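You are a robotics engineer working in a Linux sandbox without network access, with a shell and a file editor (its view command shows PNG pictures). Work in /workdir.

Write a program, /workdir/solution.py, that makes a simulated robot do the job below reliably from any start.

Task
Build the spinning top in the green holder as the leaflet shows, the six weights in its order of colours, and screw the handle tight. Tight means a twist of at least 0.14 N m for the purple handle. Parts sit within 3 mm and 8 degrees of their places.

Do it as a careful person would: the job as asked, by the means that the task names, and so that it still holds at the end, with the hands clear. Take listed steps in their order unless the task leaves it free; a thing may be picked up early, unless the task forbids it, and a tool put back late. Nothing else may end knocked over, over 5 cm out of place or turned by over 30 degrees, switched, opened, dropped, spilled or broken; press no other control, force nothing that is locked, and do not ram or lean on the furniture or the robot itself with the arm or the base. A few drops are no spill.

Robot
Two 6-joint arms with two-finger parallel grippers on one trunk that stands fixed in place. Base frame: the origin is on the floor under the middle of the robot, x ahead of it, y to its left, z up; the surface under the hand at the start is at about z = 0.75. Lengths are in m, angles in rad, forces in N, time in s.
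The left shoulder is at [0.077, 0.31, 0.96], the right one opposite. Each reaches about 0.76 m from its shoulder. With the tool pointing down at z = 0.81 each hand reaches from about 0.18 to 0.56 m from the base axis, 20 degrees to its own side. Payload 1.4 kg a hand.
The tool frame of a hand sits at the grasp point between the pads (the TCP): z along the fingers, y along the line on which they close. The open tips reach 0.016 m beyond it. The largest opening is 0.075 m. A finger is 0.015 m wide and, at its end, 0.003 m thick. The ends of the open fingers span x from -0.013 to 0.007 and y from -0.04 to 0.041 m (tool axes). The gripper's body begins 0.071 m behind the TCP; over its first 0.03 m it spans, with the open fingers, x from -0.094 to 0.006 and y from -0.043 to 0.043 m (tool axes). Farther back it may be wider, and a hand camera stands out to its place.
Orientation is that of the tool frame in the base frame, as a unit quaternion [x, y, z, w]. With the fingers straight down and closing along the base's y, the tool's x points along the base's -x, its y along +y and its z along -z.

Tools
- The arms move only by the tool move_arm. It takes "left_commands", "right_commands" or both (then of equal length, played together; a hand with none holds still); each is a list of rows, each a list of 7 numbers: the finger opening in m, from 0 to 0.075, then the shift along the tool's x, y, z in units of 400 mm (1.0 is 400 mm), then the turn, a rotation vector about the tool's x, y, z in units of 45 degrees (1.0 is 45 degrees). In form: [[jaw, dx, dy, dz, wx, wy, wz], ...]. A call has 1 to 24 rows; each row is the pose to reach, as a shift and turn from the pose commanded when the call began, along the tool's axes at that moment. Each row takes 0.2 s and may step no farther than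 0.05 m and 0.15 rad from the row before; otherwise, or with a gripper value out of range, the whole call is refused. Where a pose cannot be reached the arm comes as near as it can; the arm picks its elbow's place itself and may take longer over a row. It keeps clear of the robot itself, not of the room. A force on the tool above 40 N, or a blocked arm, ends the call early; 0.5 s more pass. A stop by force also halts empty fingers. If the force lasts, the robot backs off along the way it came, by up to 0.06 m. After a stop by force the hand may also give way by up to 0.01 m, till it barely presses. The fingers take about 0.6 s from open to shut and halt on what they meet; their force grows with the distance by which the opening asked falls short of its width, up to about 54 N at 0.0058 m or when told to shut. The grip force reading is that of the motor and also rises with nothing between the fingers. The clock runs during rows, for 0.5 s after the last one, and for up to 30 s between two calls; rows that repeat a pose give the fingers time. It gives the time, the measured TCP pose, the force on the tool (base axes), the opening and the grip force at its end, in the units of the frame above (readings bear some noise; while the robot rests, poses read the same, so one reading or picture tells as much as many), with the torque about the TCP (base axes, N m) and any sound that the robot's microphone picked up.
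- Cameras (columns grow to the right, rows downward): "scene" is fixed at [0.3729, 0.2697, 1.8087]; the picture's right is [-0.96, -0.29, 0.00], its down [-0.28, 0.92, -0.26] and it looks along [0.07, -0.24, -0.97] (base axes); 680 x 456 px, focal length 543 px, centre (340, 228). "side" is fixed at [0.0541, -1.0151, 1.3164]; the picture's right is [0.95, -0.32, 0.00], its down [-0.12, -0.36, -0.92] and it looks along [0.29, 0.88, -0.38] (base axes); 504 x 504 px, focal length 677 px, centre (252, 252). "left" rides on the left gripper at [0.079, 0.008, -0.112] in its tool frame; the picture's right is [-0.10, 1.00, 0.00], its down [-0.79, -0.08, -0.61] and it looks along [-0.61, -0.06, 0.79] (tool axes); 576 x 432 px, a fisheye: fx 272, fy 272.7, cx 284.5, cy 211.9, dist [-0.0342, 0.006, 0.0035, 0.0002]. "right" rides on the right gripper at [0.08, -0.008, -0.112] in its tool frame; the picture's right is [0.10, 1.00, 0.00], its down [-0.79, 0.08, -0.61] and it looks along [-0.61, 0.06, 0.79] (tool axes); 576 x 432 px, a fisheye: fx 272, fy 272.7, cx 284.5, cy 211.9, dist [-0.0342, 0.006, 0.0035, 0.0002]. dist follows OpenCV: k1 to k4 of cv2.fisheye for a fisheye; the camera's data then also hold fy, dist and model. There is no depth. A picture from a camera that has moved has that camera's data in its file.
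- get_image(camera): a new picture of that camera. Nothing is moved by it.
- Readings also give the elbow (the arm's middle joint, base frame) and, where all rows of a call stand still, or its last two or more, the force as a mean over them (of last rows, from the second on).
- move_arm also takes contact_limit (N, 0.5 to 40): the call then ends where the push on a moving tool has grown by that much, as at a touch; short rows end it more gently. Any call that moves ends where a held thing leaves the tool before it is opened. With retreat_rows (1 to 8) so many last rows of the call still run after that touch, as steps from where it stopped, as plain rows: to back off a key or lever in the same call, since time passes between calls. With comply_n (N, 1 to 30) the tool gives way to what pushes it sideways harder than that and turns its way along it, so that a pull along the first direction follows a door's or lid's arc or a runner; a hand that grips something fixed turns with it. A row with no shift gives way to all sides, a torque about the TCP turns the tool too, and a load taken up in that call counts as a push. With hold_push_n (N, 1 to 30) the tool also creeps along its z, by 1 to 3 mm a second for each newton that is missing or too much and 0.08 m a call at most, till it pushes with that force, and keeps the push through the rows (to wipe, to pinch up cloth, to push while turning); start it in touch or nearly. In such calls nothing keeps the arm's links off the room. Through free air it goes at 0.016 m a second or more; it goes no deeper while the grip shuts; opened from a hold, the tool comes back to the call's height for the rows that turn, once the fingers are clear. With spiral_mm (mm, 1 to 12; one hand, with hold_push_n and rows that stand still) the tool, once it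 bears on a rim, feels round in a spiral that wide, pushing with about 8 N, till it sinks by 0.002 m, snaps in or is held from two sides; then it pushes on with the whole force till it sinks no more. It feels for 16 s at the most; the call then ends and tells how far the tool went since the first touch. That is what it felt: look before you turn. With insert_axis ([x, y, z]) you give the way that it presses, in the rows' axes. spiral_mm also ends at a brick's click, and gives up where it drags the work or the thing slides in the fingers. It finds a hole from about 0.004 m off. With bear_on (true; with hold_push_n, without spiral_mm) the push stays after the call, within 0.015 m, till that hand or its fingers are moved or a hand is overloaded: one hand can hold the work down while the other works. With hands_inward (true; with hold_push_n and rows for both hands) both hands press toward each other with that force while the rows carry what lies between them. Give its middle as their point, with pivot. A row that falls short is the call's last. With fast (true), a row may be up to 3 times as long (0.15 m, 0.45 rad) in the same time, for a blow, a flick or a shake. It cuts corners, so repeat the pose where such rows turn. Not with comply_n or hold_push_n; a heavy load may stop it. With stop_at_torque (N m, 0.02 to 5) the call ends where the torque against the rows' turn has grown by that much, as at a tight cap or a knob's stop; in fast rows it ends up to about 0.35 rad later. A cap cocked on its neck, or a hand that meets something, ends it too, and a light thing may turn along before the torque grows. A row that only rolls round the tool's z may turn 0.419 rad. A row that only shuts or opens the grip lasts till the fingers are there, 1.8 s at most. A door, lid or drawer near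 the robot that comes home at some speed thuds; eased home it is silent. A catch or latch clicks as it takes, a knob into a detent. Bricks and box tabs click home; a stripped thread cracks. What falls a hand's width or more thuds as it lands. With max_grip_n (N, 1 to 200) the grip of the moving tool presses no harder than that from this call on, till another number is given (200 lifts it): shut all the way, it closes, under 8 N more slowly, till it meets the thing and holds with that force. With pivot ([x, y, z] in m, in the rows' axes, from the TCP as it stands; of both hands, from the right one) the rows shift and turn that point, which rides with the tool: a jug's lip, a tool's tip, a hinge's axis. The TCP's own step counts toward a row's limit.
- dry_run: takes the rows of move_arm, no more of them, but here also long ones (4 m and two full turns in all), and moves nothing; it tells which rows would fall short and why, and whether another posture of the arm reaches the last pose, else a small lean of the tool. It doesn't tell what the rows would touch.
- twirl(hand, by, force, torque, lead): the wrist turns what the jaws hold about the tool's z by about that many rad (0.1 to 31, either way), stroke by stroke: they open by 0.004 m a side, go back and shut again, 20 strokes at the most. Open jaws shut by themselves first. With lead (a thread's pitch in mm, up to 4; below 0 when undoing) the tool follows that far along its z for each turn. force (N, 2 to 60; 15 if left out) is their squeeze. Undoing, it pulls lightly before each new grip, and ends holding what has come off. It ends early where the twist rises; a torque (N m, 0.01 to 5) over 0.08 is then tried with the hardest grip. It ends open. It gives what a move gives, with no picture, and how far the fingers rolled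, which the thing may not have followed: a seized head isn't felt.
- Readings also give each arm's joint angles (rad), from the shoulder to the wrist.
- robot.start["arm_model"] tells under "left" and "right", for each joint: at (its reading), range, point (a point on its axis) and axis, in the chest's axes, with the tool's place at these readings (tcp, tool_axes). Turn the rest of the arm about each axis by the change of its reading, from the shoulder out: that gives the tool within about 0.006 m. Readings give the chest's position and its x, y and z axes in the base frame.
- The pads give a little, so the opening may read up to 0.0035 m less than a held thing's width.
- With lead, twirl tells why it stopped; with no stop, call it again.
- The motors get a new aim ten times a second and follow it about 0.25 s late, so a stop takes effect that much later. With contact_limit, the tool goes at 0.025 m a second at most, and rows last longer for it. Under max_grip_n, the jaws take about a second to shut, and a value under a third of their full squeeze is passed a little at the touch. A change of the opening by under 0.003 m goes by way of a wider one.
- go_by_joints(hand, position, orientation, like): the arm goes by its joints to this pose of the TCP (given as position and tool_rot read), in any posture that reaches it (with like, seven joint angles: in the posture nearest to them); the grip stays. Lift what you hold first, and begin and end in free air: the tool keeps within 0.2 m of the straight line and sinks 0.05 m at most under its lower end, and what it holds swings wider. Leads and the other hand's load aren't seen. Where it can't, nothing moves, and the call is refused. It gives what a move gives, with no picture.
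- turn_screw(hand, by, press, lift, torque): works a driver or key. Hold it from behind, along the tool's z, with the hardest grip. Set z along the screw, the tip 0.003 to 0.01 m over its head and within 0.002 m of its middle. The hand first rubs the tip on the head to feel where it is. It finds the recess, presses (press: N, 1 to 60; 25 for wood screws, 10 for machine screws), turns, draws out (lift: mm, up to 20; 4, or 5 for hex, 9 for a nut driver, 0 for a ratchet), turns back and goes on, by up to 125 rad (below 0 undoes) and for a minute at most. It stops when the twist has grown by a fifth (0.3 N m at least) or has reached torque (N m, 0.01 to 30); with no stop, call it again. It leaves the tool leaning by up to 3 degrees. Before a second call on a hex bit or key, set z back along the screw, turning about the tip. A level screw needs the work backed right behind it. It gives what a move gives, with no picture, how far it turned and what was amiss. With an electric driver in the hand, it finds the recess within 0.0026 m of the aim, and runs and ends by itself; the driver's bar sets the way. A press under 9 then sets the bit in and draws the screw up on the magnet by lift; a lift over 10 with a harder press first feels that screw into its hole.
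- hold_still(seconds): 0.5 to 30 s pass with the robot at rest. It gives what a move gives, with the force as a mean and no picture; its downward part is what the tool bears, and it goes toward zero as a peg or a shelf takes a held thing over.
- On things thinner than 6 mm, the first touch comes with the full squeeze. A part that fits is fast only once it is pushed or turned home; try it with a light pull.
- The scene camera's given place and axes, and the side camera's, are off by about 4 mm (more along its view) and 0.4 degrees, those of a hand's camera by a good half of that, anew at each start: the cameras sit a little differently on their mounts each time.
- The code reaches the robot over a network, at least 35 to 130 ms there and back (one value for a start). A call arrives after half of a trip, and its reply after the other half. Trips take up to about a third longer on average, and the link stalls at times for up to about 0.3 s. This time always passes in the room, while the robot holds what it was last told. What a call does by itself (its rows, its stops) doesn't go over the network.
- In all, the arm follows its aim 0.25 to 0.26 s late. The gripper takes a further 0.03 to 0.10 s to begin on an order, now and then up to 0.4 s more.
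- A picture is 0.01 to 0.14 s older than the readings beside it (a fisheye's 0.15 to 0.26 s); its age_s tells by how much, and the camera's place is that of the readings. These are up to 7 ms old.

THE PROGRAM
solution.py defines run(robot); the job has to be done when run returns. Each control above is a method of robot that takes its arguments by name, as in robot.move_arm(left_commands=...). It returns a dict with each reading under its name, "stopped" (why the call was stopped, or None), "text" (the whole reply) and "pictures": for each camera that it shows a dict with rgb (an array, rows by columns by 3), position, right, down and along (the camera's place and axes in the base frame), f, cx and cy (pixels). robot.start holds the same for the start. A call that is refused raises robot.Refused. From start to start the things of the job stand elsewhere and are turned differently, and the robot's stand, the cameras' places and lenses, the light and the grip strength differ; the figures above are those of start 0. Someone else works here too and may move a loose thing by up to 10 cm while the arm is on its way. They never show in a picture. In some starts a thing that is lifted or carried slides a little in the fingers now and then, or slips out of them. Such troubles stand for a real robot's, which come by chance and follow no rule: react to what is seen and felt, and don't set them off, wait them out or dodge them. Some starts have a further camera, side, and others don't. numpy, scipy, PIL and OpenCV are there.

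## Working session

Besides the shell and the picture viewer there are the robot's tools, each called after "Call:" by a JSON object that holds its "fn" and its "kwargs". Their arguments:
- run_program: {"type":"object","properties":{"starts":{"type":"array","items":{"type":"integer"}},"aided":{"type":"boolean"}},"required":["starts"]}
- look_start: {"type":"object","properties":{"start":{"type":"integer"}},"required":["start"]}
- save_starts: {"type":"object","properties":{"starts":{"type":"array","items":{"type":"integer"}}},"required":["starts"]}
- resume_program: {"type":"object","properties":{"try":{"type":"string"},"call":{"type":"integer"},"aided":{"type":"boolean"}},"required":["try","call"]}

Start 0 reads:
t: 0.0
left_position: [0.2642, 0.4544, 1.0152]
left_tool_rot: [-0.001, 1.0, 0.005, 0.001]
left_force: [0.1, -0.4, -0.7]
left_wrist_torque: [0.02, 0.03, 0.01]
left_width: 0.0749
left_finger_force: 0.1
left_joint angles: [-0.552, 0.079, 0.0, 1.604, 1.452, 1.58, -0.55]
left_elbow: [0.0949, 0.3209, 1.2229]
right_position: [0.2984, -0.1509, 0.9861]
right_tool_rot: [-0.001, 1.0, 0.003, 0.002]
right_force: [0.0, 0.2, 0.0]
right_wrist_torque: [0.01, -0.03, 0.0]
right_width: 0.0749
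right_finger_force: 0.0
right_joint angles: [0.483, 0.175, 0.0, 1.611, 1.351, 1.567, 0.482]
right_elbow: [0.118, -0.2689, 1.22]
chest position: [-0.0002, -0.0001, 0.9599]
chest axes: [[1.0, -0.0002, 0.0], [0.0002, 1.0, 0.0], [0.0, 0.0, 1.0]]
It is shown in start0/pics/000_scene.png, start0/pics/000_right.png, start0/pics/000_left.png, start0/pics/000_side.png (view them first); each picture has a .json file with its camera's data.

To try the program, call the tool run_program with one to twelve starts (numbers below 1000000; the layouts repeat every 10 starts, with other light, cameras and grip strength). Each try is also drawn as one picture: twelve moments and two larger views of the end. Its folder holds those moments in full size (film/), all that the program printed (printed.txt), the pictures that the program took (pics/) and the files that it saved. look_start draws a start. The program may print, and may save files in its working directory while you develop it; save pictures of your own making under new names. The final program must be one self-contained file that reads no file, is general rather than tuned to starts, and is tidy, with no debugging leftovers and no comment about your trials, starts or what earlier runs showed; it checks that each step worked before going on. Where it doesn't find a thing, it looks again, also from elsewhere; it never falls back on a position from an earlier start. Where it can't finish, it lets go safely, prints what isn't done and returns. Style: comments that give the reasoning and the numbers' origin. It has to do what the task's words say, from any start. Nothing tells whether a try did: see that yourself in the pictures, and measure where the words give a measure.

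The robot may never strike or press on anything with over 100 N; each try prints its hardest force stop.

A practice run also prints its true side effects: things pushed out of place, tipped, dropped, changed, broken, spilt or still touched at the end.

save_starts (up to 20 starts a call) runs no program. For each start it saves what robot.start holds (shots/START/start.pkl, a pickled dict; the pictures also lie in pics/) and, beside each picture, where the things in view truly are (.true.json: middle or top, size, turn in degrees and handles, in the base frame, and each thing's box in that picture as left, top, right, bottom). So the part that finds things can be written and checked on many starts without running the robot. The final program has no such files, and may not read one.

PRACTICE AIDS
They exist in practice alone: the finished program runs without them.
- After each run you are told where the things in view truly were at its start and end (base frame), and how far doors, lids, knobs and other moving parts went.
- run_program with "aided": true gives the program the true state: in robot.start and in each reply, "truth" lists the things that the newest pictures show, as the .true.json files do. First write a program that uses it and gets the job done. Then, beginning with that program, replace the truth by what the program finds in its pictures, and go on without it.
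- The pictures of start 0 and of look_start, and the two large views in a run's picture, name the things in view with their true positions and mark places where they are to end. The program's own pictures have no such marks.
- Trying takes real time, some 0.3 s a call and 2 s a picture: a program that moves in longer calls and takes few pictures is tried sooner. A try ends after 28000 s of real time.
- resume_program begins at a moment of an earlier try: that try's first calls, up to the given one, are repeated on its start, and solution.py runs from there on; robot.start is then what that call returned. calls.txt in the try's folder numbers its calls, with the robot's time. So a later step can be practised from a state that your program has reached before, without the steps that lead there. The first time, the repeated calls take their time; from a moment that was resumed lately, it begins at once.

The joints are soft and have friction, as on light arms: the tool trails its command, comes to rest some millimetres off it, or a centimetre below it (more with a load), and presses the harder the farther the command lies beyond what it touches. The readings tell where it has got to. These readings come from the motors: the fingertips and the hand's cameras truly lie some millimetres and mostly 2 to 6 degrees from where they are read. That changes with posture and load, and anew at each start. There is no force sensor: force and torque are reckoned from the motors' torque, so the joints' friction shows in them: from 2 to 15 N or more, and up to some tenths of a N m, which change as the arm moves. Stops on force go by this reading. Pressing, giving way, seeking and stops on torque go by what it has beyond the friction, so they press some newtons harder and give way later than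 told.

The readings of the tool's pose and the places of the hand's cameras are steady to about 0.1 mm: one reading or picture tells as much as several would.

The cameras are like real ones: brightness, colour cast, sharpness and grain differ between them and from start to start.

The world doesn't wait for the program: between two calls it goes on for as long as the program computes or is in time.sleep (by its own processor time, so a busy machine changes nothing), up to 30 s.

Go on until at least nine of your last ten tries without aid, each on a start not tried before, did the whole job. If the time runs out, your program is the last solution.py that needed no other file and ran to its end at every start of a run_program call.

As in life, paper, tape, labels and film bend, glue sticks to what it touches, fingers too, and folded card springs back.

```bash
cd /workdir && ls -laR . | head -50 && cat start0/pics/*.json; nproc; free -g; python3 -V; pip list 2>/dev/null
```

```text
.:
total 16
drwxr-xr-x  4 agent agent 4096 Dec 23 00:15 .
drwxr-xr-x 22 root  root  4096 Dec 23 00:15 ..
drwxr-xr-x  2 agent agent 4096 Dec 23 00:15 pics
drwxr-xr-x  3 agent agent 4096 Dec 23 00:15 start0

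./pics:
total 8
drwxr-xr-x 2 agent agent 4096 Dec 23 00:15 .
drwxr-xr-x 4 agent agent 4096 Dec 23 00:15 ..

./start0:
total 12
drwxr-xr-x 3 agent agent 4096 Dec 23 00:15 .
drwxr-xr-x 4 agent agent 4096 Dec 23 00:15 ..
drwxr-xr-x 2 agent agent 4096 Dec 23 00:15 pics

./start0/pics:
total 1588
drwxr-xr-x 2 agent agent   4096 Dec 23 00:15 .
drwxr-xr-x 3 agent agent   4096 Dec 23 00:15 ..
-rw-r--r-- 1 agent agent    270 Jan  1  1970 000_left.json
-rw-r--r-- 1 agent agent 343261 Jan  1  1970 000_left.png
-rw-r--r-- 1 agent agent    272 Jan  1  1970 000_right.json
-rw-r--r-- 1 agent agent 336780 Jan  1  1970 000_right.png
-rw-r--r-- 1 agent agent    198 Jan  1  1970 000_scene.json
-rw-r--r-- 1 agent agent 515184 Jan  1  1970 000_scene.png
-rw-r--r-- 1 agent agent    198 Jan  1  1970 000_side.json
-rw-r--r-- 1 agent agent 398490 Jan  1  1970 000_side.png
{"position": [0.1852, 0.46, 1.1274], "right": [0.0965, 0.9953, 0.0108], "down": [0.7873, -0.083, 0.6109], "along": [0.609, -0.0505, -0.7915], "f": 272.0, "cx": 284.5, "cy": 211.9, "fy": 272.7, "dist": [-0.0342, 0.006, 0.0035, 0.0002], "model": "fisheye", "age_s": 0.187}{"position": [0.2189, -0.1591, 1.0982], "right": [-0.0982, 0.9951, 0.0066], "down": [0.7856, 0.0735, 0.6144], "along": [0.611, 0.0656, -0.789], "f": 272.0, "cx": 284.5, "cy": 211.9, "fy": 272.7, "dist": [-0.0342, 0.006, 0.0035, 0.0002], "model": "fisheye", "age_s": 0.211}{"position": [0.3729, 0.2697, 1.8087], "right": [-0.9565, -0.2918, 0.0], "down": [-0.2821, 0.9246, -0.2562], "along": [0.0748, -0.245, -0.9666], "f": 543.3, "cx": 340.0, "cy": 228.0, "age_s": 0.114}{"position": [0.0541, -1.0151, 1.3164], "right": [0.9485, -0.3167, 0.0], "down": [-0.1211, -0.3627, -0.924], "along": [0.2926, 0.8764, -0.3824], "f": 676.8, "cx": 252.0, "cy": 252.0, "age_s": 0.107}2
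               total        used        free      shared  buff/cache   available
Mem:               3           0           3           0           0           3
Swap:              0           0           0
Python 3.13.15
```

View /workdir/start0/pics/000_scene.png

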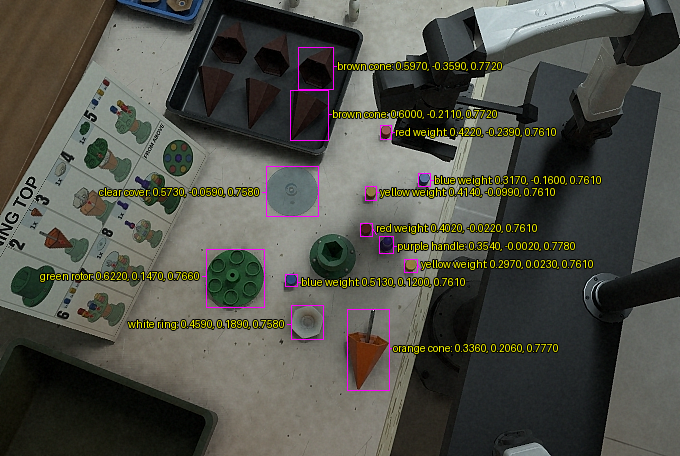

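View /workdir/start0/pics/000_right.png

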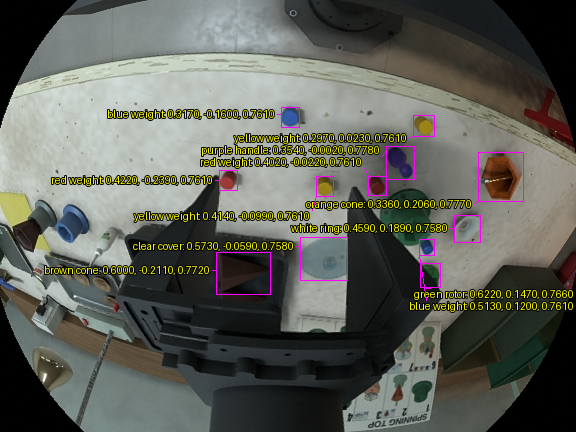

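View /workdir/start0/pics/000_left.png

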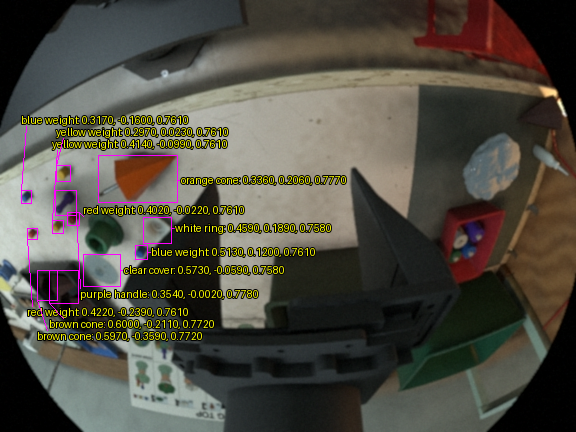

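View /workdir/start0/pics/000_side.png

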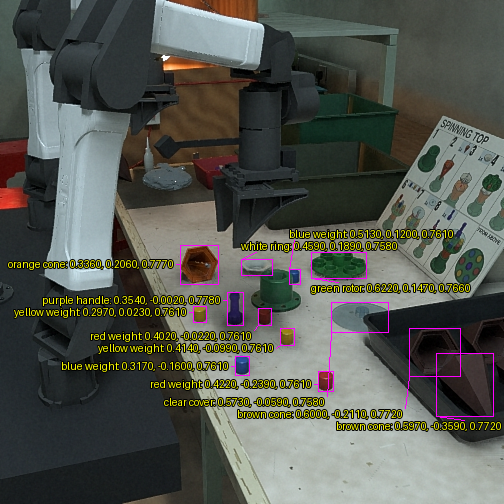

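Call:
{"fn": "save_starts", "kwargs": {"starts": [0,1,2,3,4,5,6,7,8,9,10,11,12,13,14,15,16,17,18,19]}}

```text
shots/0: start.pkl, pics/000_scene.true.json, pics/000_right.true.json, pics/000_left.true.json, pics/000_side.true.json
shots/1: start.pkl, pics/000_scene.true.json, pics/000_right.true.json, pics/000_left.true.json, pics/000_side.true.json
shots/2: start.pkl, pics/000_scene.true.json, pics/000_right.true.json, pics/000_left.true.json, pics/000_side.true.json
shots/3: start.pkl, pics/000_scene.true.json, pics/000_right.true.json, pics/000_left.true.json, pics/000_side.true.json
shots/4: start.pkl, pics/000_scene.true.json, pics/000_right.true.json, pics/000_left.true.json, pics/000_side.true.json
shots/5: start.pkl, pics/000_scene.true.json, pics/000_right.true.json, pics/000_left.true.json, pics/000_side.true.json
shots/6: start.pkl, pics/000_scene.true.json, pics/000_right.true.json, pics/000_left.true.json, pics/000_side.true.json
shots/7: start.pkl, pics/000_scene.true.json, pics/000_right.true.json, pics/000_left.true.json, pics/000_side.true.json
shots/8: start.pkl, pics/000_scene.true.json, pics/000_right.true.json, pics/000_left.true.json, pics/000_side.true.json
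shots/9: start.pkl, pics/000_scene.true.json, pics/000_right.true.json, pics/000_left.true.json, pics/000_side.true.json
shots/10: start.pkl, pics/000_scene.true.json, pics/000_right.true.json, pics/000_left.true.json, pics/000_side.true.json
shots/11: start.pkl, pics/000_scene.true.json, pics/000_right.true.json, pics/000_left.true.json, pics/000_side.true.json
shots/12: start.pkl, pics/000_scene.true.json, pics/000_right.true.json, pics/000_left.true.json, pics/000_side.true.json
shots/13: start.pkl, pics/000_scene.true.json, pics/000_right.true.json, pics/000_left.true.json, pics/000_side.true.json
shots/14: start.pkl, pics/000_scene.true.json, pics/000_right.true.json, pics/000_left.true.json, pics/000_side.true.json
shots/15: start.pkl, pics/000_scene.true.json, pics/000_right.true.json, pics/000_left.true.json, pics/000_side.true.json
shots/16: start.pkl, pics/000_scene.true.json, pics/000_right.true.json, pics/000_left.true.json, pics/000_side.true.json
shots/17: start.pkl, pics/000_scene.true.json, pics/000_right.true.json, pics/000_left.true.json, pics/000_side.true.json
shots/18: start.pkl, pics/000_scene.true.json, pics/000_right.true.json, pics/000_left.true.json, pics/000_side.true.json
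shots/19: start.pkl, pics/000_scene.true.json, pics/000_right.true.json, pics/000_left.true.json, pics/000_side.true.json
```

```bash
cd /workdir && ls shots/0 shots/0/pics shots/1/pics; cat shots/0/pics/000_scene.true.json; python3 -c "
import pickle
d=pickle.load(open('shots/0/start.pkl','rb'))
for k,v in d.items():
    if k=='pictures':
        for c,p in v.items():
            print(c,{a:(b if a!='rgb' else b.shape) for a,b in p.items()})
    else: print(k,repr(v))
import cv2,scipy,numpy;print(cv2.__version__,scipy.__version__,numpy.__version__)
"; python3 -c "import torch" ; python3 -c "import sklearn"; python3 -c "import matplotlib"; which gcc g++ cc
```

```text
shots/0:
pics
start.pkl

shots/0/pics:
000_left.json
000_left.png
000_left.true.json
000_right.json
000_right.png
000_right.true.json
000_scene.json
000_scene.png
000_scene.true.json
000_side.json
000_side.png
000_side.true.json

shots/1/pics:
000_left.json
000_left.png
000_left.true.json
000_right.json
000_right.png
000_right.true.json
000_scene.json
000_scene.png
000_scene.true.json
000_side.json
000_side.png
000_side.true.json
{"time_s": 0.0, "things": [{"name": "orange cone", "centre": [0.336, 0.206, 0.777], "size": [0.082, 0.071, 0.156], "yaw": 6.0, "tilt": 71, "foot_top_z": [0.718, 0.835], "box": [347, 309, 389, 390]}, {"name": "white ring", "centre": [0.459, 0.189, 0.758], "size": [0.067, 0.058, 0.016], "yaw": 34.0, "tilt": 0, "foot_top_z": [0.75, 0.766], "box": [291, 305, 323, 339]}, {"name": "green rotor", "centre": [0.622, 0.147, 0.766], "size": [0.114, 0.108, 0.033], "yaw": -138.0, "tilt": 0, "foot_top_z": [0.75, 0.783], "box": [206, 249, 264, 307]}, {"name": "red weight", "centre": [0.402, -0.022, 0.761], "size": [0.022, 0.022, 0.022], "yaw": -84.0, "tilt": 0, "foot_top_z": [0.75, 0.772], "box":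 [360, 223, 372, 236]}, {"name": "yellow weight", "centre": [0.414, -0.099, 0.761], "size": [0.022, 0.022, 0.022], "yaw": -86.0, "tilt": 0, "foot_top_z": [0.75, 0.772], "box": [365, 186, 376, 200]}, {"name": "blue weight", "centre": [0.513, 0.12, 0.761], "size": [0.022, 0.022, 0.022], "yaw": 87.0, "tilt": 0, "foot_top_z": [0.75, 0.772], "box": [285, 274, 297, 286]}, {"name": "red weight", "centre": [0.422, -0.239, 0.761], "size": [0.022, 0.022, 0.022], "yaw": -169.0, "tilt": 0, "foot_top_z": [0.75, 0.772], "box": [380, 125, 391, 139]}, {"name": "yellow weight", "centre": [0.297, 0.023, 0.761], "size": [0.022, 0.022, 0.022], "yaw": -41.0, "tilt": 0, "foot_top_z": [0.75, 0.772], "box": [404, 259, 417, 272]}, {"name": "blue weight", "centre": [0.317, -0.16, 0.761], "size": [0.022, 0.022, 0.022], "yaw": 176.0, "tilt": 0, "foot_top_z": [0.75, 0.772], "box": [418, 173, 430, 186]}, {"name": "clear cover", "centre": [0.573, -0.059, 0.758], "size": [0.108, 0.103, 0.016], "yaw": -89.0, "tilt": 0, "foot_top_z": [0.75, 0.766], "box": [266, 166, 318, 216]}, {"name": "purple handle", "centre": [0.354, -0.002, 0.778], "size": [0.027, 0.026, 0.056], "yaw": 58.0, "tilt": 0, "foot_top_z": [0.75, 0.806], "box": [379, 236, 393, 253]}, {"name": "brown cone", "centre": [0.6, -0.211, 0.772], "size": [0.082, 0.071, 0.099], "yaw": -10.0, "tilt": 71, "foot_top_z": [0.722, 0.821], "box": [290, 90, 328, 140]}, {"name": "brown cone", "centre": [0.597, -0.359, 0.772], "size": [0.082, 0.071, 0.099], "yaw": 174.0, "tilt": 71, "foot_top_z": [0.722, 0.821], "box": [298, 47, 333, 89]}]}stopped None
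text 't: 0.0\nleft_position: [0.2642, 0.4544, 1.0152]\nleft_tool_rot: [-0.001, 1.0, 0.005, 0.001]\nleft_force: [0.1, -0.4, -0.7]\nleft_wrist_torque: [0.02, 0.03, 0.01]\nleft_width: 0.0749\nleft_finger_force: 0.1\nleft_joint angles: [-0.552, 0.079, 0.0, 1.604, 1.452, 1.58, -0.55]\nleft_elbow: [0.0949, 0.3209, 1.2229]\nright_position: [0.2984, -0.1509, 0.9861]\nright_tool_rot: [-0.001, 1.0, 0.003, 0.002]\nright_force: [0.0, 0.2, 0.0]\nright_wrist_torque: [0.01, -0.03, 0.0]\nright_width: 0.0749\nright_finger_force: 0.0\nright_joint angles: [0.483, 0.175, 0.0, 1.611, 1.351, 1.567, 0.482]\nright_elbow: [0.118, -0.2689, 1.22]\nchest position: [-0.0002, -0.0001, 0.9599]\nchest axes: [[1.0, -0.0002, 0.0], [0.0002, 1.0, 0.0], [0.0, 0.0, 1.0]]'
t 0.0
left_position [0.2642, 0.4544, 1.0152]
left_tool_rot [-0.001, 1.0, 0.005, 0.001]
left_force [0.1, -0.4, -0.7]
left_wrist_torque [0.02, 0.03, 0.01]
left_width 0.0749
left_finger_force 0.1
left_joint angles [-0.552, 0.079, 0.0, 1.604, 1.452, 1.58, -0.55]
left_elbow [0.0949, 0.3209, 1.2229]
right_position [0.2984, -0.1509, 0.9861]
right_tool_rot [-0.001, 1.0, 0.003, 0.002]
right_force [0.0, 0.2, 0.0]
right_wrist_torque [0.01, -0.03, 0.0]
right_width 0.0749
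right_finger_force 0.0
right_joint angles [0.483, 0.175, 0.0, 1.611, 1.351, 1.567, 0.482]
right_elbow [0.118, -0.2689, 1.22]
chest position [-0.0002, -0.0001, 0.9599]
chest axes [[1.0, -0.0002, 0.0], [0.0002, 1.0, 0.0], [0.0, 0.0, 1.0]]
scene {'position': array([0.3729, 0.2697, 1.8087]), 'right': array([-0.9565, -0.2918,  0.    ]), 'down': array([-0.2821,  0.9246, -0.2562]), 'along': array([ 0.0748, -0.245 , -0.9666]), 'f': 543.3, 'cx': 340.0, 'cy': 228.0, 'age_s': 0.114, 'rgb': (456, 680, 3)}
right {'position': array([ 0.2189, -0.1591,  1.0982]), 'right': array([-0.0982,  0.9951,  0.0066]), 'down': array([0.7856, 0.0735, 0.6144]), 'along': array([ 0.611 ,  0.0656, -0.789 ]), 'f': 272.0, 'cx': 284.5, 'cy': 211.9, 'fy': 272.7, 'dist': array([-0.0342,  0.006 ,  0.0035,  0.0002]), 'model': 'fisheye', 'age_s': 0.211, 'rgb': (432, 576, 3)}
left {'position': array([0.1852, 0.46  , 1.1274]), 'right': array([0.0965, 0.9953, 0.0108]), 'down': array([ 0.7873, -0.083 ,  0.6109]), 'along': array([ 0.609 , -0.0505, -0.7915]), 'f': 272.0, 'cx': 284.5, 'cy': 211.9, 'fy': 272.7, 'dist': array([-0.0342,  0.006 ,  0.0035,  0.0002]), 'model': 'fisheye', 'age_s': 0.187, 'rgb': (432, 576, 3)}
side {'position': array([ 0.0541, -1.0151,  1.3164]), 'right': array([ 0.9485, -0.3167,  0.    ]), 'down': array([-0.1211, -0.3627, -0.924 ]), 'along': array([ 0.2926,  0.8764, -0.3824]), 'f': 676.8, 'cx': 252.0, 'cy': 252.0, 'age_s': 0.107, 'rgb': (504, 504, 3)}
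arm_model {'left': {'at': [-0.5517, 0.07767, 0.0, 1.60466, 1.45211, 1.57935, -0.5496], 'range': [[-2.58309, 3.01942], [-1.53589, 2.05949], [0.0, 0.0], [0.03491, 3.05433], [-1.53589, 1.53589], [0.03491, 3.10669], [-2.05949, 2.05949]], 'point': [[0.06, 0.3, -0.0409], [0.077, 0.3105, 0.0], [0.077, 0.3105, 0.0], [0.0945, 0.3212, 0.2632], [0.3075, 0.4523, 0.2956], [0.3416, 0.4733, 0.2218], [0.308, 0.453, 0.1863]], 'axis': [[0.0, 0.0, -1.0], [-0.5242, 0.8516, 0.0], [0.0, 0.0, 0.0], [-0.5242, 0.8516, 0.0], [-0.5242, 0.8516, 0.0], [0.8516, 0.5242, 0.0071], [-0.0015, -0.011, 0.9999]], 'slides': [False, False, False, False, False, False, False], 'tcp': [0.2642, 0.4544, 0.0552], 'tool_axes': [[-1.0, -0.0022, -0.0015], [-0.0022, 0.9999, 0.011], [0.0015, 0.011, -0.9999]]}, 'right': {'at': [0.48398, 0.17366, 0.0, 1.61111, 1.35001, 1.56661, 0.48171], 'range': [[-2.58309, 3.01942], [-1.53589, 2.05949], [0.0, 0.0], [0.03491, 3.05433], [-1.53589, 1.53589], [0.03491, 3.10669], [-2.05949, 2.05949]], 'point': [[0.06, -0.3, -0.0409], [0.0777, -0.2907, 0.0], [0.0777, -0.2907, 0.0], [0.1181, -0.2694, 0.26], [0.3413, -0.1521, 0.2666], [0.3767, -0.1335, 0.1929], [0.3419, -0.1517, 0.1573]], 'axis': [[0.0, 0.0, 1.0], [-0.4653, 0.8851, 0.0], [0.0, 0.0, 0.0], [-0.4653, 0.8851, 0.0], [-0.4653, 0.8851, 0.0], [-0.8851, -0.4653, -0.0067], [0.004, 0.0068, -1.0]], 'slides': [False, False, False, False, False, False, False], 'tcp': [0.2984, -0.1509, 0.0261], 'tool_axes': [[-1.0, -0.0024, -0.0041], [-0.0024, 1.0, 0.0068], [0.004, 0.0068, -1.0]]}}
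4.12.0 1.16.1 2.3.5Traceback (most recent call last):
  File "<string>", line 1, in <module>
    import torch
ModuleNotFoundError: No module named 'torch'
Traceback (most recent call last):
  File "<string>", line 1, in <module>
    import sklearn
ModuleNotFoundError: No module named 'sklearn'
Traceback (most recent call last):
  File "<string>", line 1, in <module>
    import matplotlib
ModuleNotFoundError: No module named 'matplotlib'
which: no gcc in (/usr/local/sbin:/usr/local/bin:/usr/sbin:/usr/bin:/sbin:/bin)
which: no g++ in (/usr/local/sbin:/usr/local/bin:/usr/sbin:/usr/bin:/sbin:/bin)
which: no cc in (/usr/local/sbin:/usr/local/bin:/usr/sbin:/usr/bin:/sbin:/bin)
```

```bash
cd /workdir && mkdir -p v && cat > util.py <<'E'
import pickle,json,numpy as np,cv2
def load(s): return pickle.load(open(f'/workdir/shots/{s}/start.pkl','rb'))
def truth(s,c='scene'): return json.load(open(f'/workdir/shots/{s}/pics/000_{c}.true.json'))['things']
def save(n,im): cv2.imwrite('/workdir/v/'+n+'.png',np.ascontiguousarray(im[...,::-1]) if im.ndim==3 else im)
def grid(ims,cols):
    h=max(i.shape[0] for i in ims);w=max(i.shape[1] for i in ims)
    rows=(len(ims)+cols-1)//cols
    o=np.zeros((rows*h,cols*w,3),np.uint8)
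    for k,i in enumerate(ims):
        if i.ndim==2:i=np.dstack([i]*3)
        o[k//cols*h:k//cols*h+i.shape[0],k%cols*w:k%cols*w+i.shape[1]]=i
    return o
def up(im,k): return cv2.resize(im,None,fx=k,fy=k,interpolation=cv2.INTER_CUBIC)
E
python3 -c "
from util import *
save('a',grid([load(s)['pictures']['scene']['rgb'] for s in range(0,6)],2))
save('b',grid([load(s)['pictures']['scene']['rgb'] for s in range(6,12)],2))
im=load(0)['pictures']['scene']['rgb']
save('c',up(np.rot90(im[50:350,0:220],-1).copy(),4))
for s in range(20):
  d=load(s);print(s,list(d['pictures']),d['pictures']['scene']['position'],d['pictures']['scene']['rgb'].shape,d['pictures']['scene']['f'],d['chest position'],d['left_position'],d['right_position'],d['pictures']['left']['rgb'].shape,d['pictures']['left']['f'])
"
```

```text
0 ['scene', 'right', 'left', 'side'] [0.3729 0.2697 1.8087] (456, 680, 3) 543.3 [-0.0002, -0.0001, 0.9599] [0.2642, 0.4544, 1.0152] [0.2984, -0.1509, 0.9861] (432, 576, 3) 272.0
1 ['scene', 'right', 'left', 'side'] [0.3669 0.1711 1.7968] (456, 680, 3) 561.4 [-0.0001, -0.0001, 0.96] [0.2847, 0.4269, 0.9852] [0.3178, -0.2355, 0.9861] (432, 576, 3) 272.0
2 ['scene', 'right', 'left', 'side'] [0.3142 0.1259 1.8382] (456, 680, 3) 507.3 [0.0, 0.0001, 0.96] [0.2778, 0.4362, 0.9852] [0.327, -0.2198, 0.9864] (432, 576, 3) 272.0
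3 ['scene', 'right', 'left', 'side'] [ 0.3966 -0.5507  1.6602] (456, 680, 3) 547.3 [0.0001, -0.0, 0.96] [0.239, 0.4795, 1.024] [0.2759, -0.4367, 0.9848] (432, 576, 3) 272.0
4 ['scene', 'right', 'left', 'side'] [0.347  0.1457 1.7932] (456, 680, 3) 540.3 [0.0001, 0.0, 0.96] [0.3159, 0.1057, 0.9863] [0.2994, -0.1488, 0.9863] (432, 576, 3) 272.0
5 ['scene', 'right', 'left', 'side'] [0.2779 0.2634 1.8443] (456, 680, 3) 534.0 [0.0001, -0.0, 0.96] [0.2547, 0.4696, 0.9846] [0.3003, -0.1443, 0.9866] (432, 576, 3) 272.0
6 ['scene', 'right', 'left', 'side'] [ 0.4574 -0.3251  1.8283] (456, 680, 3) 586.4 [0.0001, -0.0001, 0.9599] [0.301, 0.1439, 0.9863] [0.2815, -0.4302, 0.9837] (432, 576, 3) 272.0
7 ['scene', 'right', 'left', 'side'] [ 0.7113 -0.0984  1.883 ] (456, 680, 3) 620.4 [0.0001, -0.0001, 0.9599] [0.3144, 0.1112, 0.986] [0.263, -0.456, 1.0263] (432, 576, 3) 272.0
8 ['scene', 'right', 'left', 'side'] [ 0.2982 -0.2909  1.8126] (456, 680, 3) 463.1 [0.0002, 0.0001, 0.9599] [0.3082, 0.1287, 0.9863] [0.2737, -0.4423, 0.985] (432, 576, 3) 272.0
9 ['scene', 'right', 'left', 'side'] [ 0.7262 -0.7697  1.3876] (456, 680, 3) 626.4 [0.0, 0.0001, 0.9602] [0.3072, 0.1316, 0.9863] [0.2616, -0.4574, 1.0178] (432, 576, 3) 272.0
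10 ['scene', 'right', 'left', 'side'] [ 0.5557 -0.0147  1.845 ] (456, 680, 3) 497.9 [-0.0, 0.0001, 0.9599] [0.3023, 0.1445, 0.9859] [0.2498, -0.1112, 1.0308] (432, 576, 3) 272.0
11 ['scene', 'right', 'left', 'side'] [0.3178 0.3124 1.7587] (456, 680, 3) 615.2 [-0.0001, -0.0, 0.96] [0.2838, 0.4259, 1.0056] [0.2903, -0.1655, 0.9863] (432, 576, 3) 272.0
12 ['scene', 'right', 'left', 'side'] [0.3895 0.2942 1.7788] (456, 680, 3) 587.1 [0.0, -0.0002, 0.9599] [0.2637, 0.0733, 0.9862] [0.2863, -0.1713, 0.9864] (432, 576, 3) 272.0
13 ['scene', 'right', 'left', 'side'] [ 0.2076 -0.3603  2.1572] (456, 680, 3) 626.4 [-0.0002, 0.0, 0.9599] [0.3038, 0.1379, 0.9863] [0.277, -0.4377, 0.9846] (432, 576, 3) 272.0
14 ['scene', 'right', 'left', 'side'] [0.3702 0.1334 1.797 ] (456, 680, 3) 530.7 [-0.0, -0.0002, 0.96] [0.3079, 0.1277, 0.9862] [0.3102, -0.1241, 0.9863] (432, 576, 3) 272.0
15 ['scene', 'right', 'left', 'side'] [ 0.2388 -0.3506  1.8409] (456, 680, 3) 576.0 [0.0, 0.0001, 0.96] [0.3039, 0.1383, 0.986] [0.2655, -0.4524, 1.0129] (432, 576, 3) 272.0
16 ['scene', 'right', 'left', 'side'] [ 0.1552 -0.2151  1.8349] (456, 680, 3) 542.5 [-0.0001, -0.0002, 0.9599] [0.3357, 0.2093, 0.9861] [0.2822, -0.4309, 0.9841] (432, 576, 3) 272.0
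17 ['scene', 'right', 'left', 'side'] [ 1.1255 -0.2889  1.9669] (456, 680, 3) 626.4 [-0.0001, -0.0, 0.96] [0.3157, 0.1072, 0.9866] [0.3026, -0.1417, 0.9864] (432, 576, 3) 272.0
18 ['scene', 'right', 'left', 'side'] [ 0.4613 -0.1424  1.7637] (456, 680, 3) 455.3 [0.0001, 0.0001, 0.96] [0.3382, 0.2071, 0.9856] [0.3139, -0.1133, 0.9864] (432, 576, 3) 272.0
19 ['scene', 'right', 'left', 'side'] [ 0.1205 -0.2396  1.8246] (456, 680, 3) 530.7 [-0.0, 0.0, 0.9601] [0.2571, 0.4632, 0.9844] [0.2614, -0.4573, 1.0086] (432, 576, 3) 272.0
```

View /workdir/v/a.png

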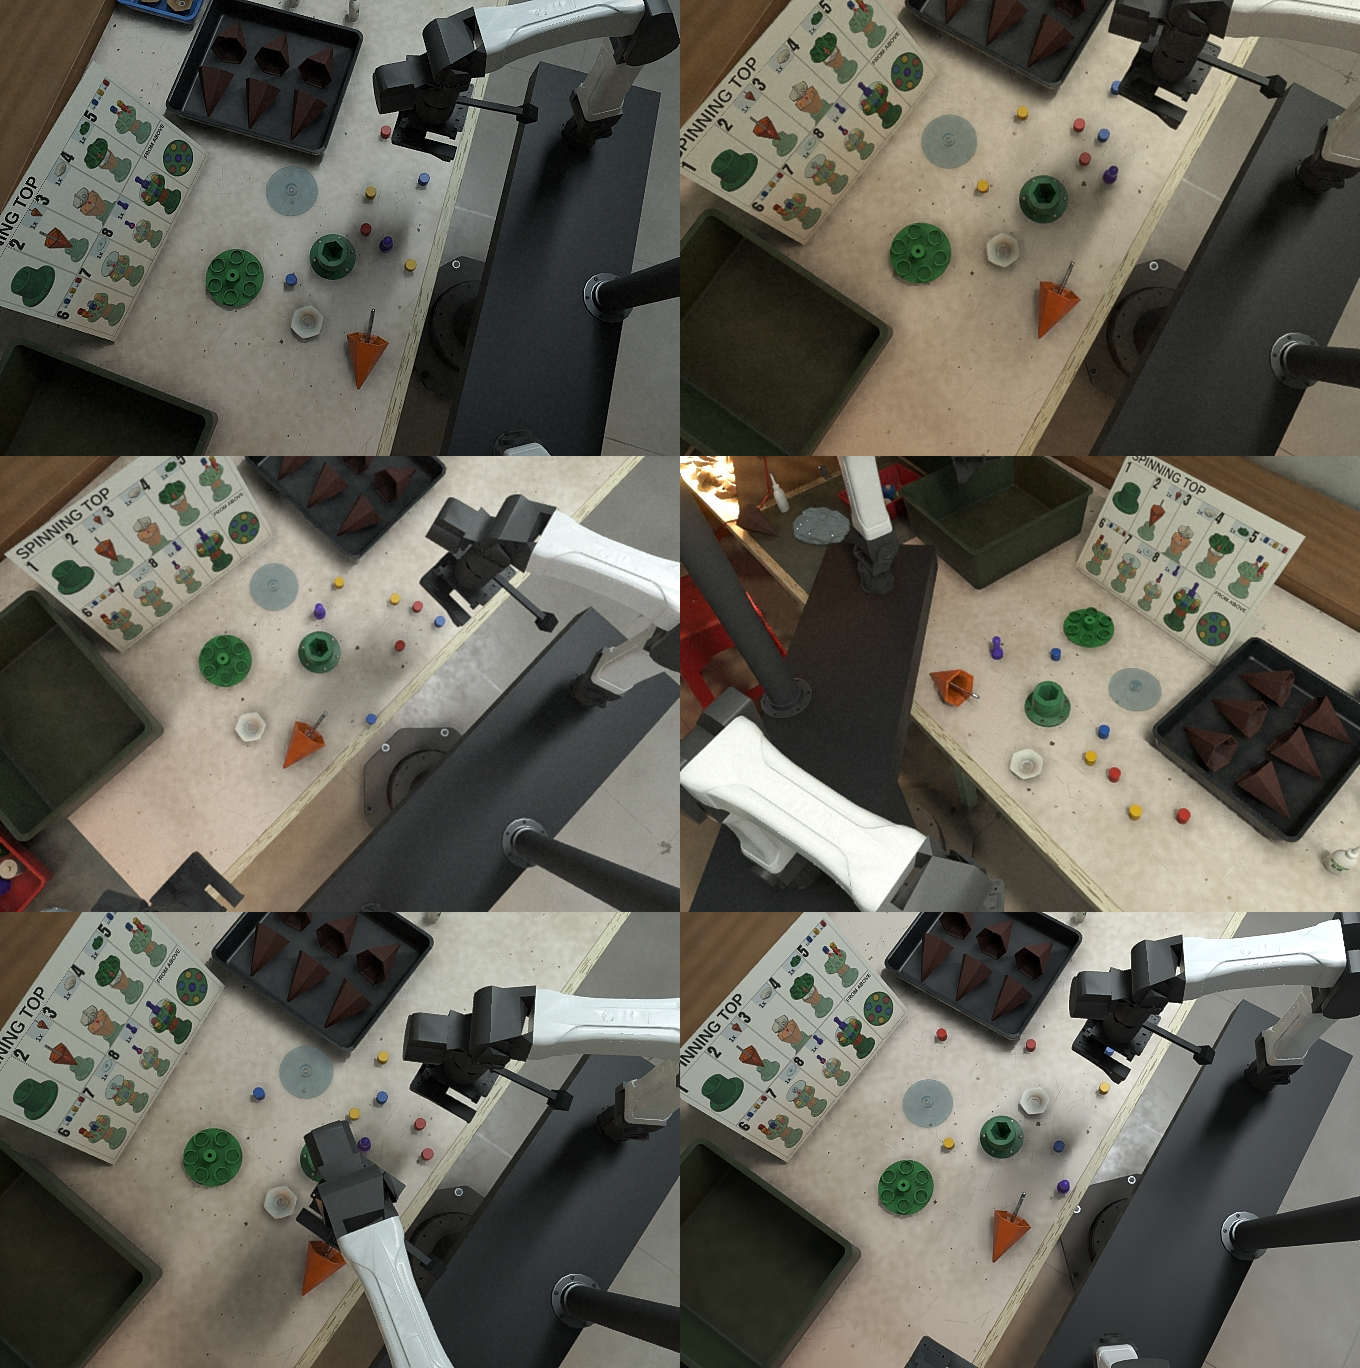

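View /workdir/v/b.png

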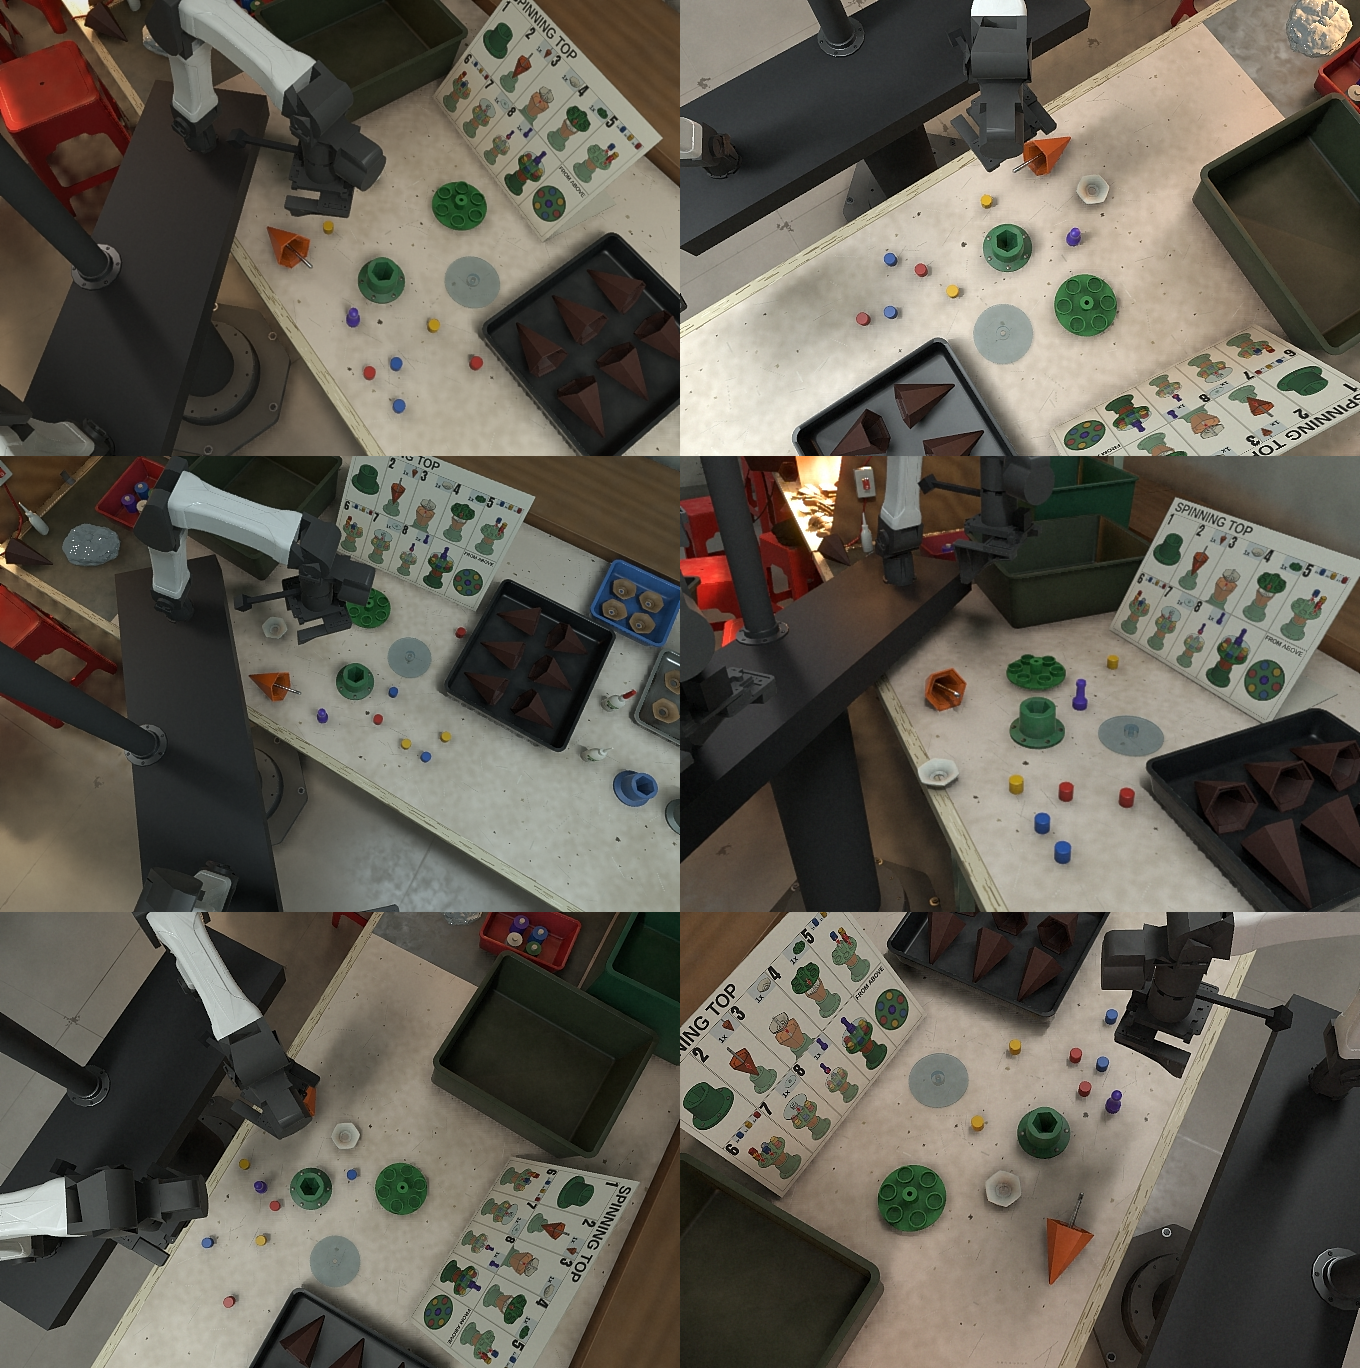

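View /workdir/v/c.png

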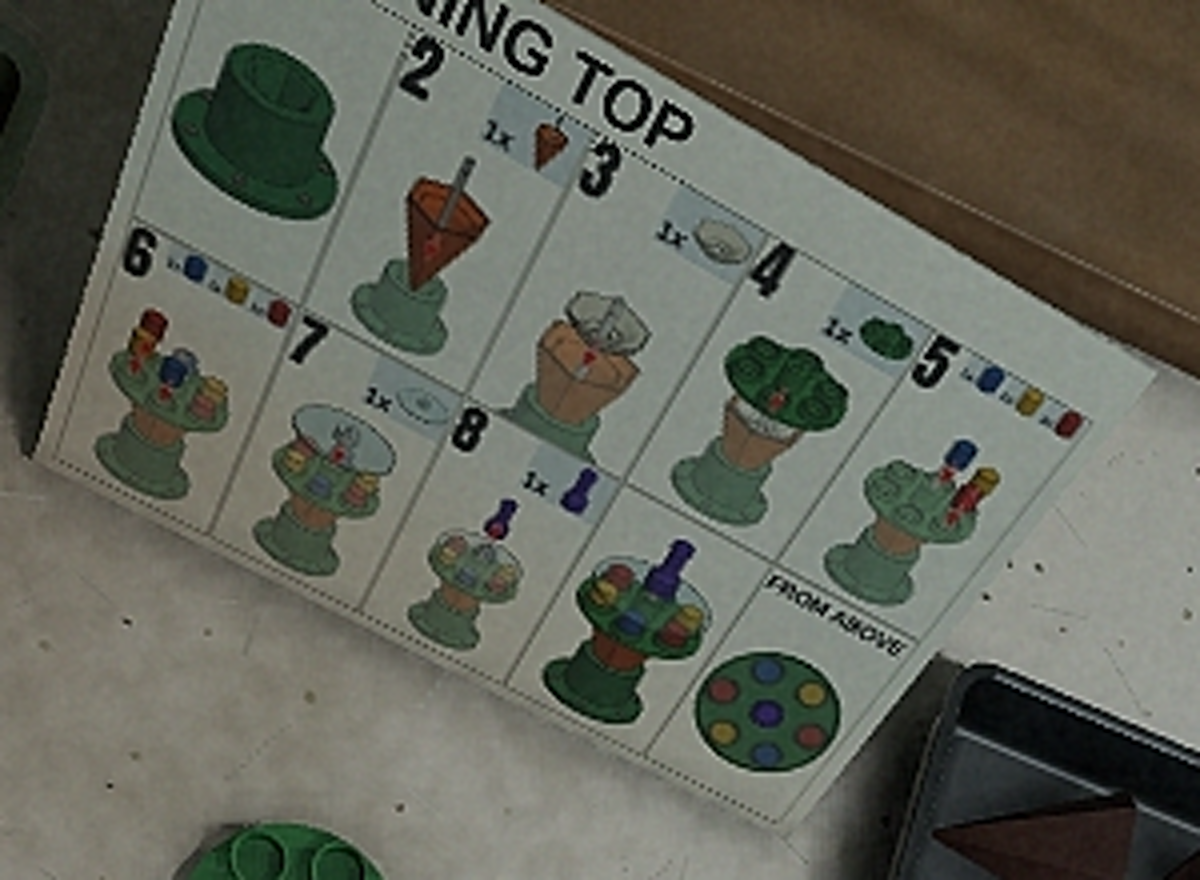

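```bash
cd /workdir && python3 -c "
from util import *
P={0:(178,158),1:(226,73),2:(243,72),3:(533,173),4:(191,73),5:(198,100),6:(549,204),7:(404,436),8:(467,126),9:(586,226),10:(438,400),11:(211,96)}
ims=[]
for s,(u,v) in P.items():
    im=np.pad(load(s)['pictures']['scene']['rgb'],((40,40),(40,40),(0,0)))
    c=im[v+10:v+70,u+10:u+70].astype(float)
    ims.append(up(np.clip(c*230/np.percentile(c,90),0,255).astype(np.uint8),5))
save('a',grid(ims,4))
for s in range(11):
    T={}
    for c in ['scene','side','left','right']:
        for t in truth(s,c): T[(t['name'],tuple(t['centre']))]=t
    print(s)
    for k in sorted(T):
        t=T[k]
        print('  ',t['name'],t['centre'],t['size'],t['yaw'],t['tilt'],{a:b for a,b in t.items() if a not in('name','centre','size','yaw','tilt','box','foot_top_z')} or '') if 'weight' not in t['name'] and 'brown' not in t['name'] else None
    print('   ',[(k[0][0],k[1][:2]) for k in sorted(T) if 'weight' in k[0]])
"
```

```text
0
   clear cover [0.573, -0.059, 0.758] [0.108, 0.103, 0.016] -89.0 0 
   green rotor [0.622, 0.147, 0.766] [0.114, 0.108, 0.033] -138.0 0 
   orange cone [0.336, 0.206, 0.777] [0.082, 0.071, 0.156] 6.0 71 
   purple handle [0.354, -0.002, 0.778] [0.027, 0.026, 0.056] 58.0 0 
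   white ring [0.459, 0.189, 0.758] [0.067, 0.058, 0.016] 34.0 0 
    [('b', (0.317, -0.16)), ('b', (0.513, 0.12)), ('r', (0.402, -0.022)), ('r', (0.422, -0.239)), ('y', (0.297, 0.023)), ('y', (0.414, -0.099))]
1
   clear cover [0.665, -0.059, 0.758] [0.108, 0.103, 0.016] 107.0 0 
   green rotor [0.597, 0.154, 0.766] [0.114, 0.108, 0.033] 75.0 0 
   orange cone [0.336, 0.106, 0.777] [0.082, 0.071, 0.156] 6.0 71 
   purple handle [0.362, -0.151, 0.778] [0.027, 0.026, 0.056] -11.0 0 
   white ring [0.467, 0.073, 0.758] [0.067, 0.058, 0.016] 66.0 0 
    [('b', (0.411, -0.215)), ('b', (0.436, -0.313)), ('r', (0.42, -0.156)), ('r', (0.462, -0.209)), ('y', (0.56, -0.012)), ('y', (0.568, -0.176))]
2
   clear cover [0.676, -0.035, 0.758] [0.108, 0.103, 0.016] -82.0 0 
   green rotor [0.63, 0.156, 0.766] [0.114, 0.108, 0.033] 143.0 0 
   orange cone [0.386, 0.156, 0.777] [0.082, 0.071, 0.156] 6.0 71 
   purple handle [0.56, -0.062, 0.778] [0.027, 0.026, 0.056] 119.0 0 
   white ring [0.489, 0.216, 0.758] [0.067, 0.058, 0.016] -67.0 0 
    [('b', (0.319, 0.026)), ('b', (0.36, -0.23)), ('r', (0.385, -0.131)), ('r', (0.417, -0.221)), ('y', (0.464, -0.198)), ('y', (0.577, -0.139))]
3
   clear cover [0.603, 0.123, 0.758] [0.108, 0.103, 0.016] -27.0 0 
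   green rotor [0.514, 0.285, 0.766] [0.114, 0.108, 0.033] 21.0 0 
   olive crate [0.29, 0.615, 0.815] [0.3, 0.36, 0.13] -48.0 0 
   orange cone [0.233, 0.101, 0.777] [0.082, 0.071, 0.156] 51.0 71 
   purple handle [0.315, 0.204, 0.778] [0.027, 0.026, 0.056] 30.0 0 
   white ring [0.387, -0.065, 0.758] [0.067, 0.058, 0.016] 22.0 0 
    [('b', (0.441, 0.201)), ('b', (0.533, 0.011)), ('r', (0.547, -0.08)), ('r', (0.661, -0.156)), ('y', (0.505, -0.048)), ('y', (0.579, -0.152))]
4
   clear cover [0.583, -0.07, 0.758] [0.108, 0.103, 0.016] 4.0 0 
   green rotor [0.624, 0.175, 0.766] [0.114, 0.108, 0.033] 38.0 0 
   orange cone [0.336, 0.206, 0.777] [0.082, 0.071, 0.156] 6.0 71 
   purple handle [0.403, -0.018, 0.778] [0.027, 0.026, 0.056] 18.0 0 
   white ring [0.466, 0.166, 0.758] [0.067, 0.058, 0.016] -68.0 0 
    [('b', (0.429, -0.115)), ('b', (0.629, 0.022)), ('r', (0.293, -0.075)), ('r', (0.339, -0.115)), ('y', (0.454, -0.056)), ('y', (0.476, -0.182))]
5
   clear cover [0.626, 0.068, 0.758] [0.108, 0.103, 0.016] -93.0 0 
   green rotor [0.562, 0.244, 0.766] [0.114, 0.108, 0.033] -119.0 0 
   orange cone [0.336, 0.206, 0.777] [0.082, 0.071, 0.156] 6.0 71 
   purple handle [0.284, 0.076, 0.778] [0.027, 0.026, 0.056] 25.0 0 
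   white ring [0.43, -0.052, 0.758] [0.067, 0.058, 0.016] -22.0 0 
    [('b', (0.335, 0.007)), ('b', (0.349, -0.238)), ('r', (0.502, -0.158)), ('r', (0.683, -0.079)), ('y', (0.316, -0.154)), ('y', (0.535, 0.121))]
6
   clear cover [0.635, 0.136, 0.758] [0.108, 0.103, 0.016] -50.0 0 
   green rotor [0.595, 0.298, 0.766] [0.114, 0.108, 0.033] 148.0 0 
   orange cone [0.269, 0.136, 0.777] [0.082, 0.071, 0.156] 51.0 71 
   purple handle [0.418, 0.017, 0.778] [0.027, 0.026, 0.056] 111.0 0 
   white ring [0.391, 0.34, 0.758] [0.067, 0.058, 0.016] 110.0 0 
    [('b', (0.51, -0.054)), ('b', (0.525, -0.127)), ('r', (0.465, -0.078)), ('r', (0.653, -0.026)), ('y', (0.337, 0.199)), ('y', (0.569, 0.03))]
7
   clear cover [0.58, -0.045, 0.758] [0.108, 0.103, 0.016] -11.0 0 
   cone holder [0.555, -0.61, 0.776] [0.084, 0.08, 0.052] -90.0 0 
   glue bottle [0.57, -0.5, 0.804] [0.034, 0.023, 0.108] -80.0 0 
   green rotor [0.62, 0.109, 0.766] [0.114, 0.108, 0.033] -59.0 0 
   orange cone [0.336, 0.206, 0.777] [0.082, 0.071, 0.156] 6.0 71 
   purple handle [0.505, 0.163, 0.778] [0.027, 0.026, 0.056] -127.0 0 
   white ring [0.446, 0.249, 0.758] [0.067, 0.058, 0.016] 4.0 0 
    [('b', (0.351, -0.145)), ('b', (0.437, -0.194)), ('r', (0.4, -0.108)), ('r', (0.42, -0.242)), ('y', (0.354, 0.065)), ('y', (0.466, -0.08))]
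8
   clear cover [0.571, 0.102, 0.758] [0.108, 0.103, 0.016] -46.0 0 
   green rotor [0.506, 0.256, 0.766] [0.114, 0.108, 0.033] 128.0 0 
   orange cone [0.233, 0.101, 0.777] [0.082, 0.071, 0.156] 51.0 71 
   purple handle [0.327, 0.001, 0.778] [0.027, 0.026, 0.056] -72.0 0 
   white ring [0.262, 0.253, 0.758] [0.067, 0.058, 0.016] 38.0 0 
    [('b', (0.505, 0.02)), ('b', (0.535, -0.147)), ('r', (0.453, -0.036)), ('r', (0.712, 0.132)), ('y', (0.5, -0.108)), ('y', (0.593, -0.113))]
9
   clear cover [0.608, 0.081, 0.758] [0.108, 0.103, 0.016] 65.0 0 
   green rotor [0.399, 0.202, 0.766] [0.114, 0.108, 0.033] -107.0 0 
   orange cone [0.269, 0.066, 0.777] [0.082, 0.071, 0.156] 51.0 71 
   purple handle [0.505, 0.133, 0.778] [0.027, 0.026, 0.056] -115.0 0 
   white ring [0.359, -0.129, 0.758] [0.067, 0.058, 0.016] -170.0 0 
    [('b', (0.539, -0.171)), ('b', (0.58, -0.211)), ('r', (0.551, -0.099)), ('r', (0.636, -0.081)), ('y', (0.478, -0.11)), ('y', (0.528, 0.287))]
10
   clear cover [0.573, -0.059, 0.758] [0.108, 0.103, 0.016] -89.0 0 
   green rotor [0.622, 0.147, 0.766] [0.114, 0.108, 0.033] -138.0 0 
   orange cone [0.336, 0.206, 0.777] [0.082, 0.071, 0.156] 6.0 71 
   purple handle [0.354, -0.002, 0.778] [0.027, 0.026, 0.056] 58.0 0 
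   white ring [0.459, 0.189, 0.758] [0.067, 0.058, 0.016] 34.0 0 
    [('b', (0.317, -0.16)), ('b', (0.513, 0.12)), ('r', (0.402, -0.022)), ('r', (0.422, -0.239)), ('y', (0.297, 0.023)), ('y', (0.414, -0.099))]
```

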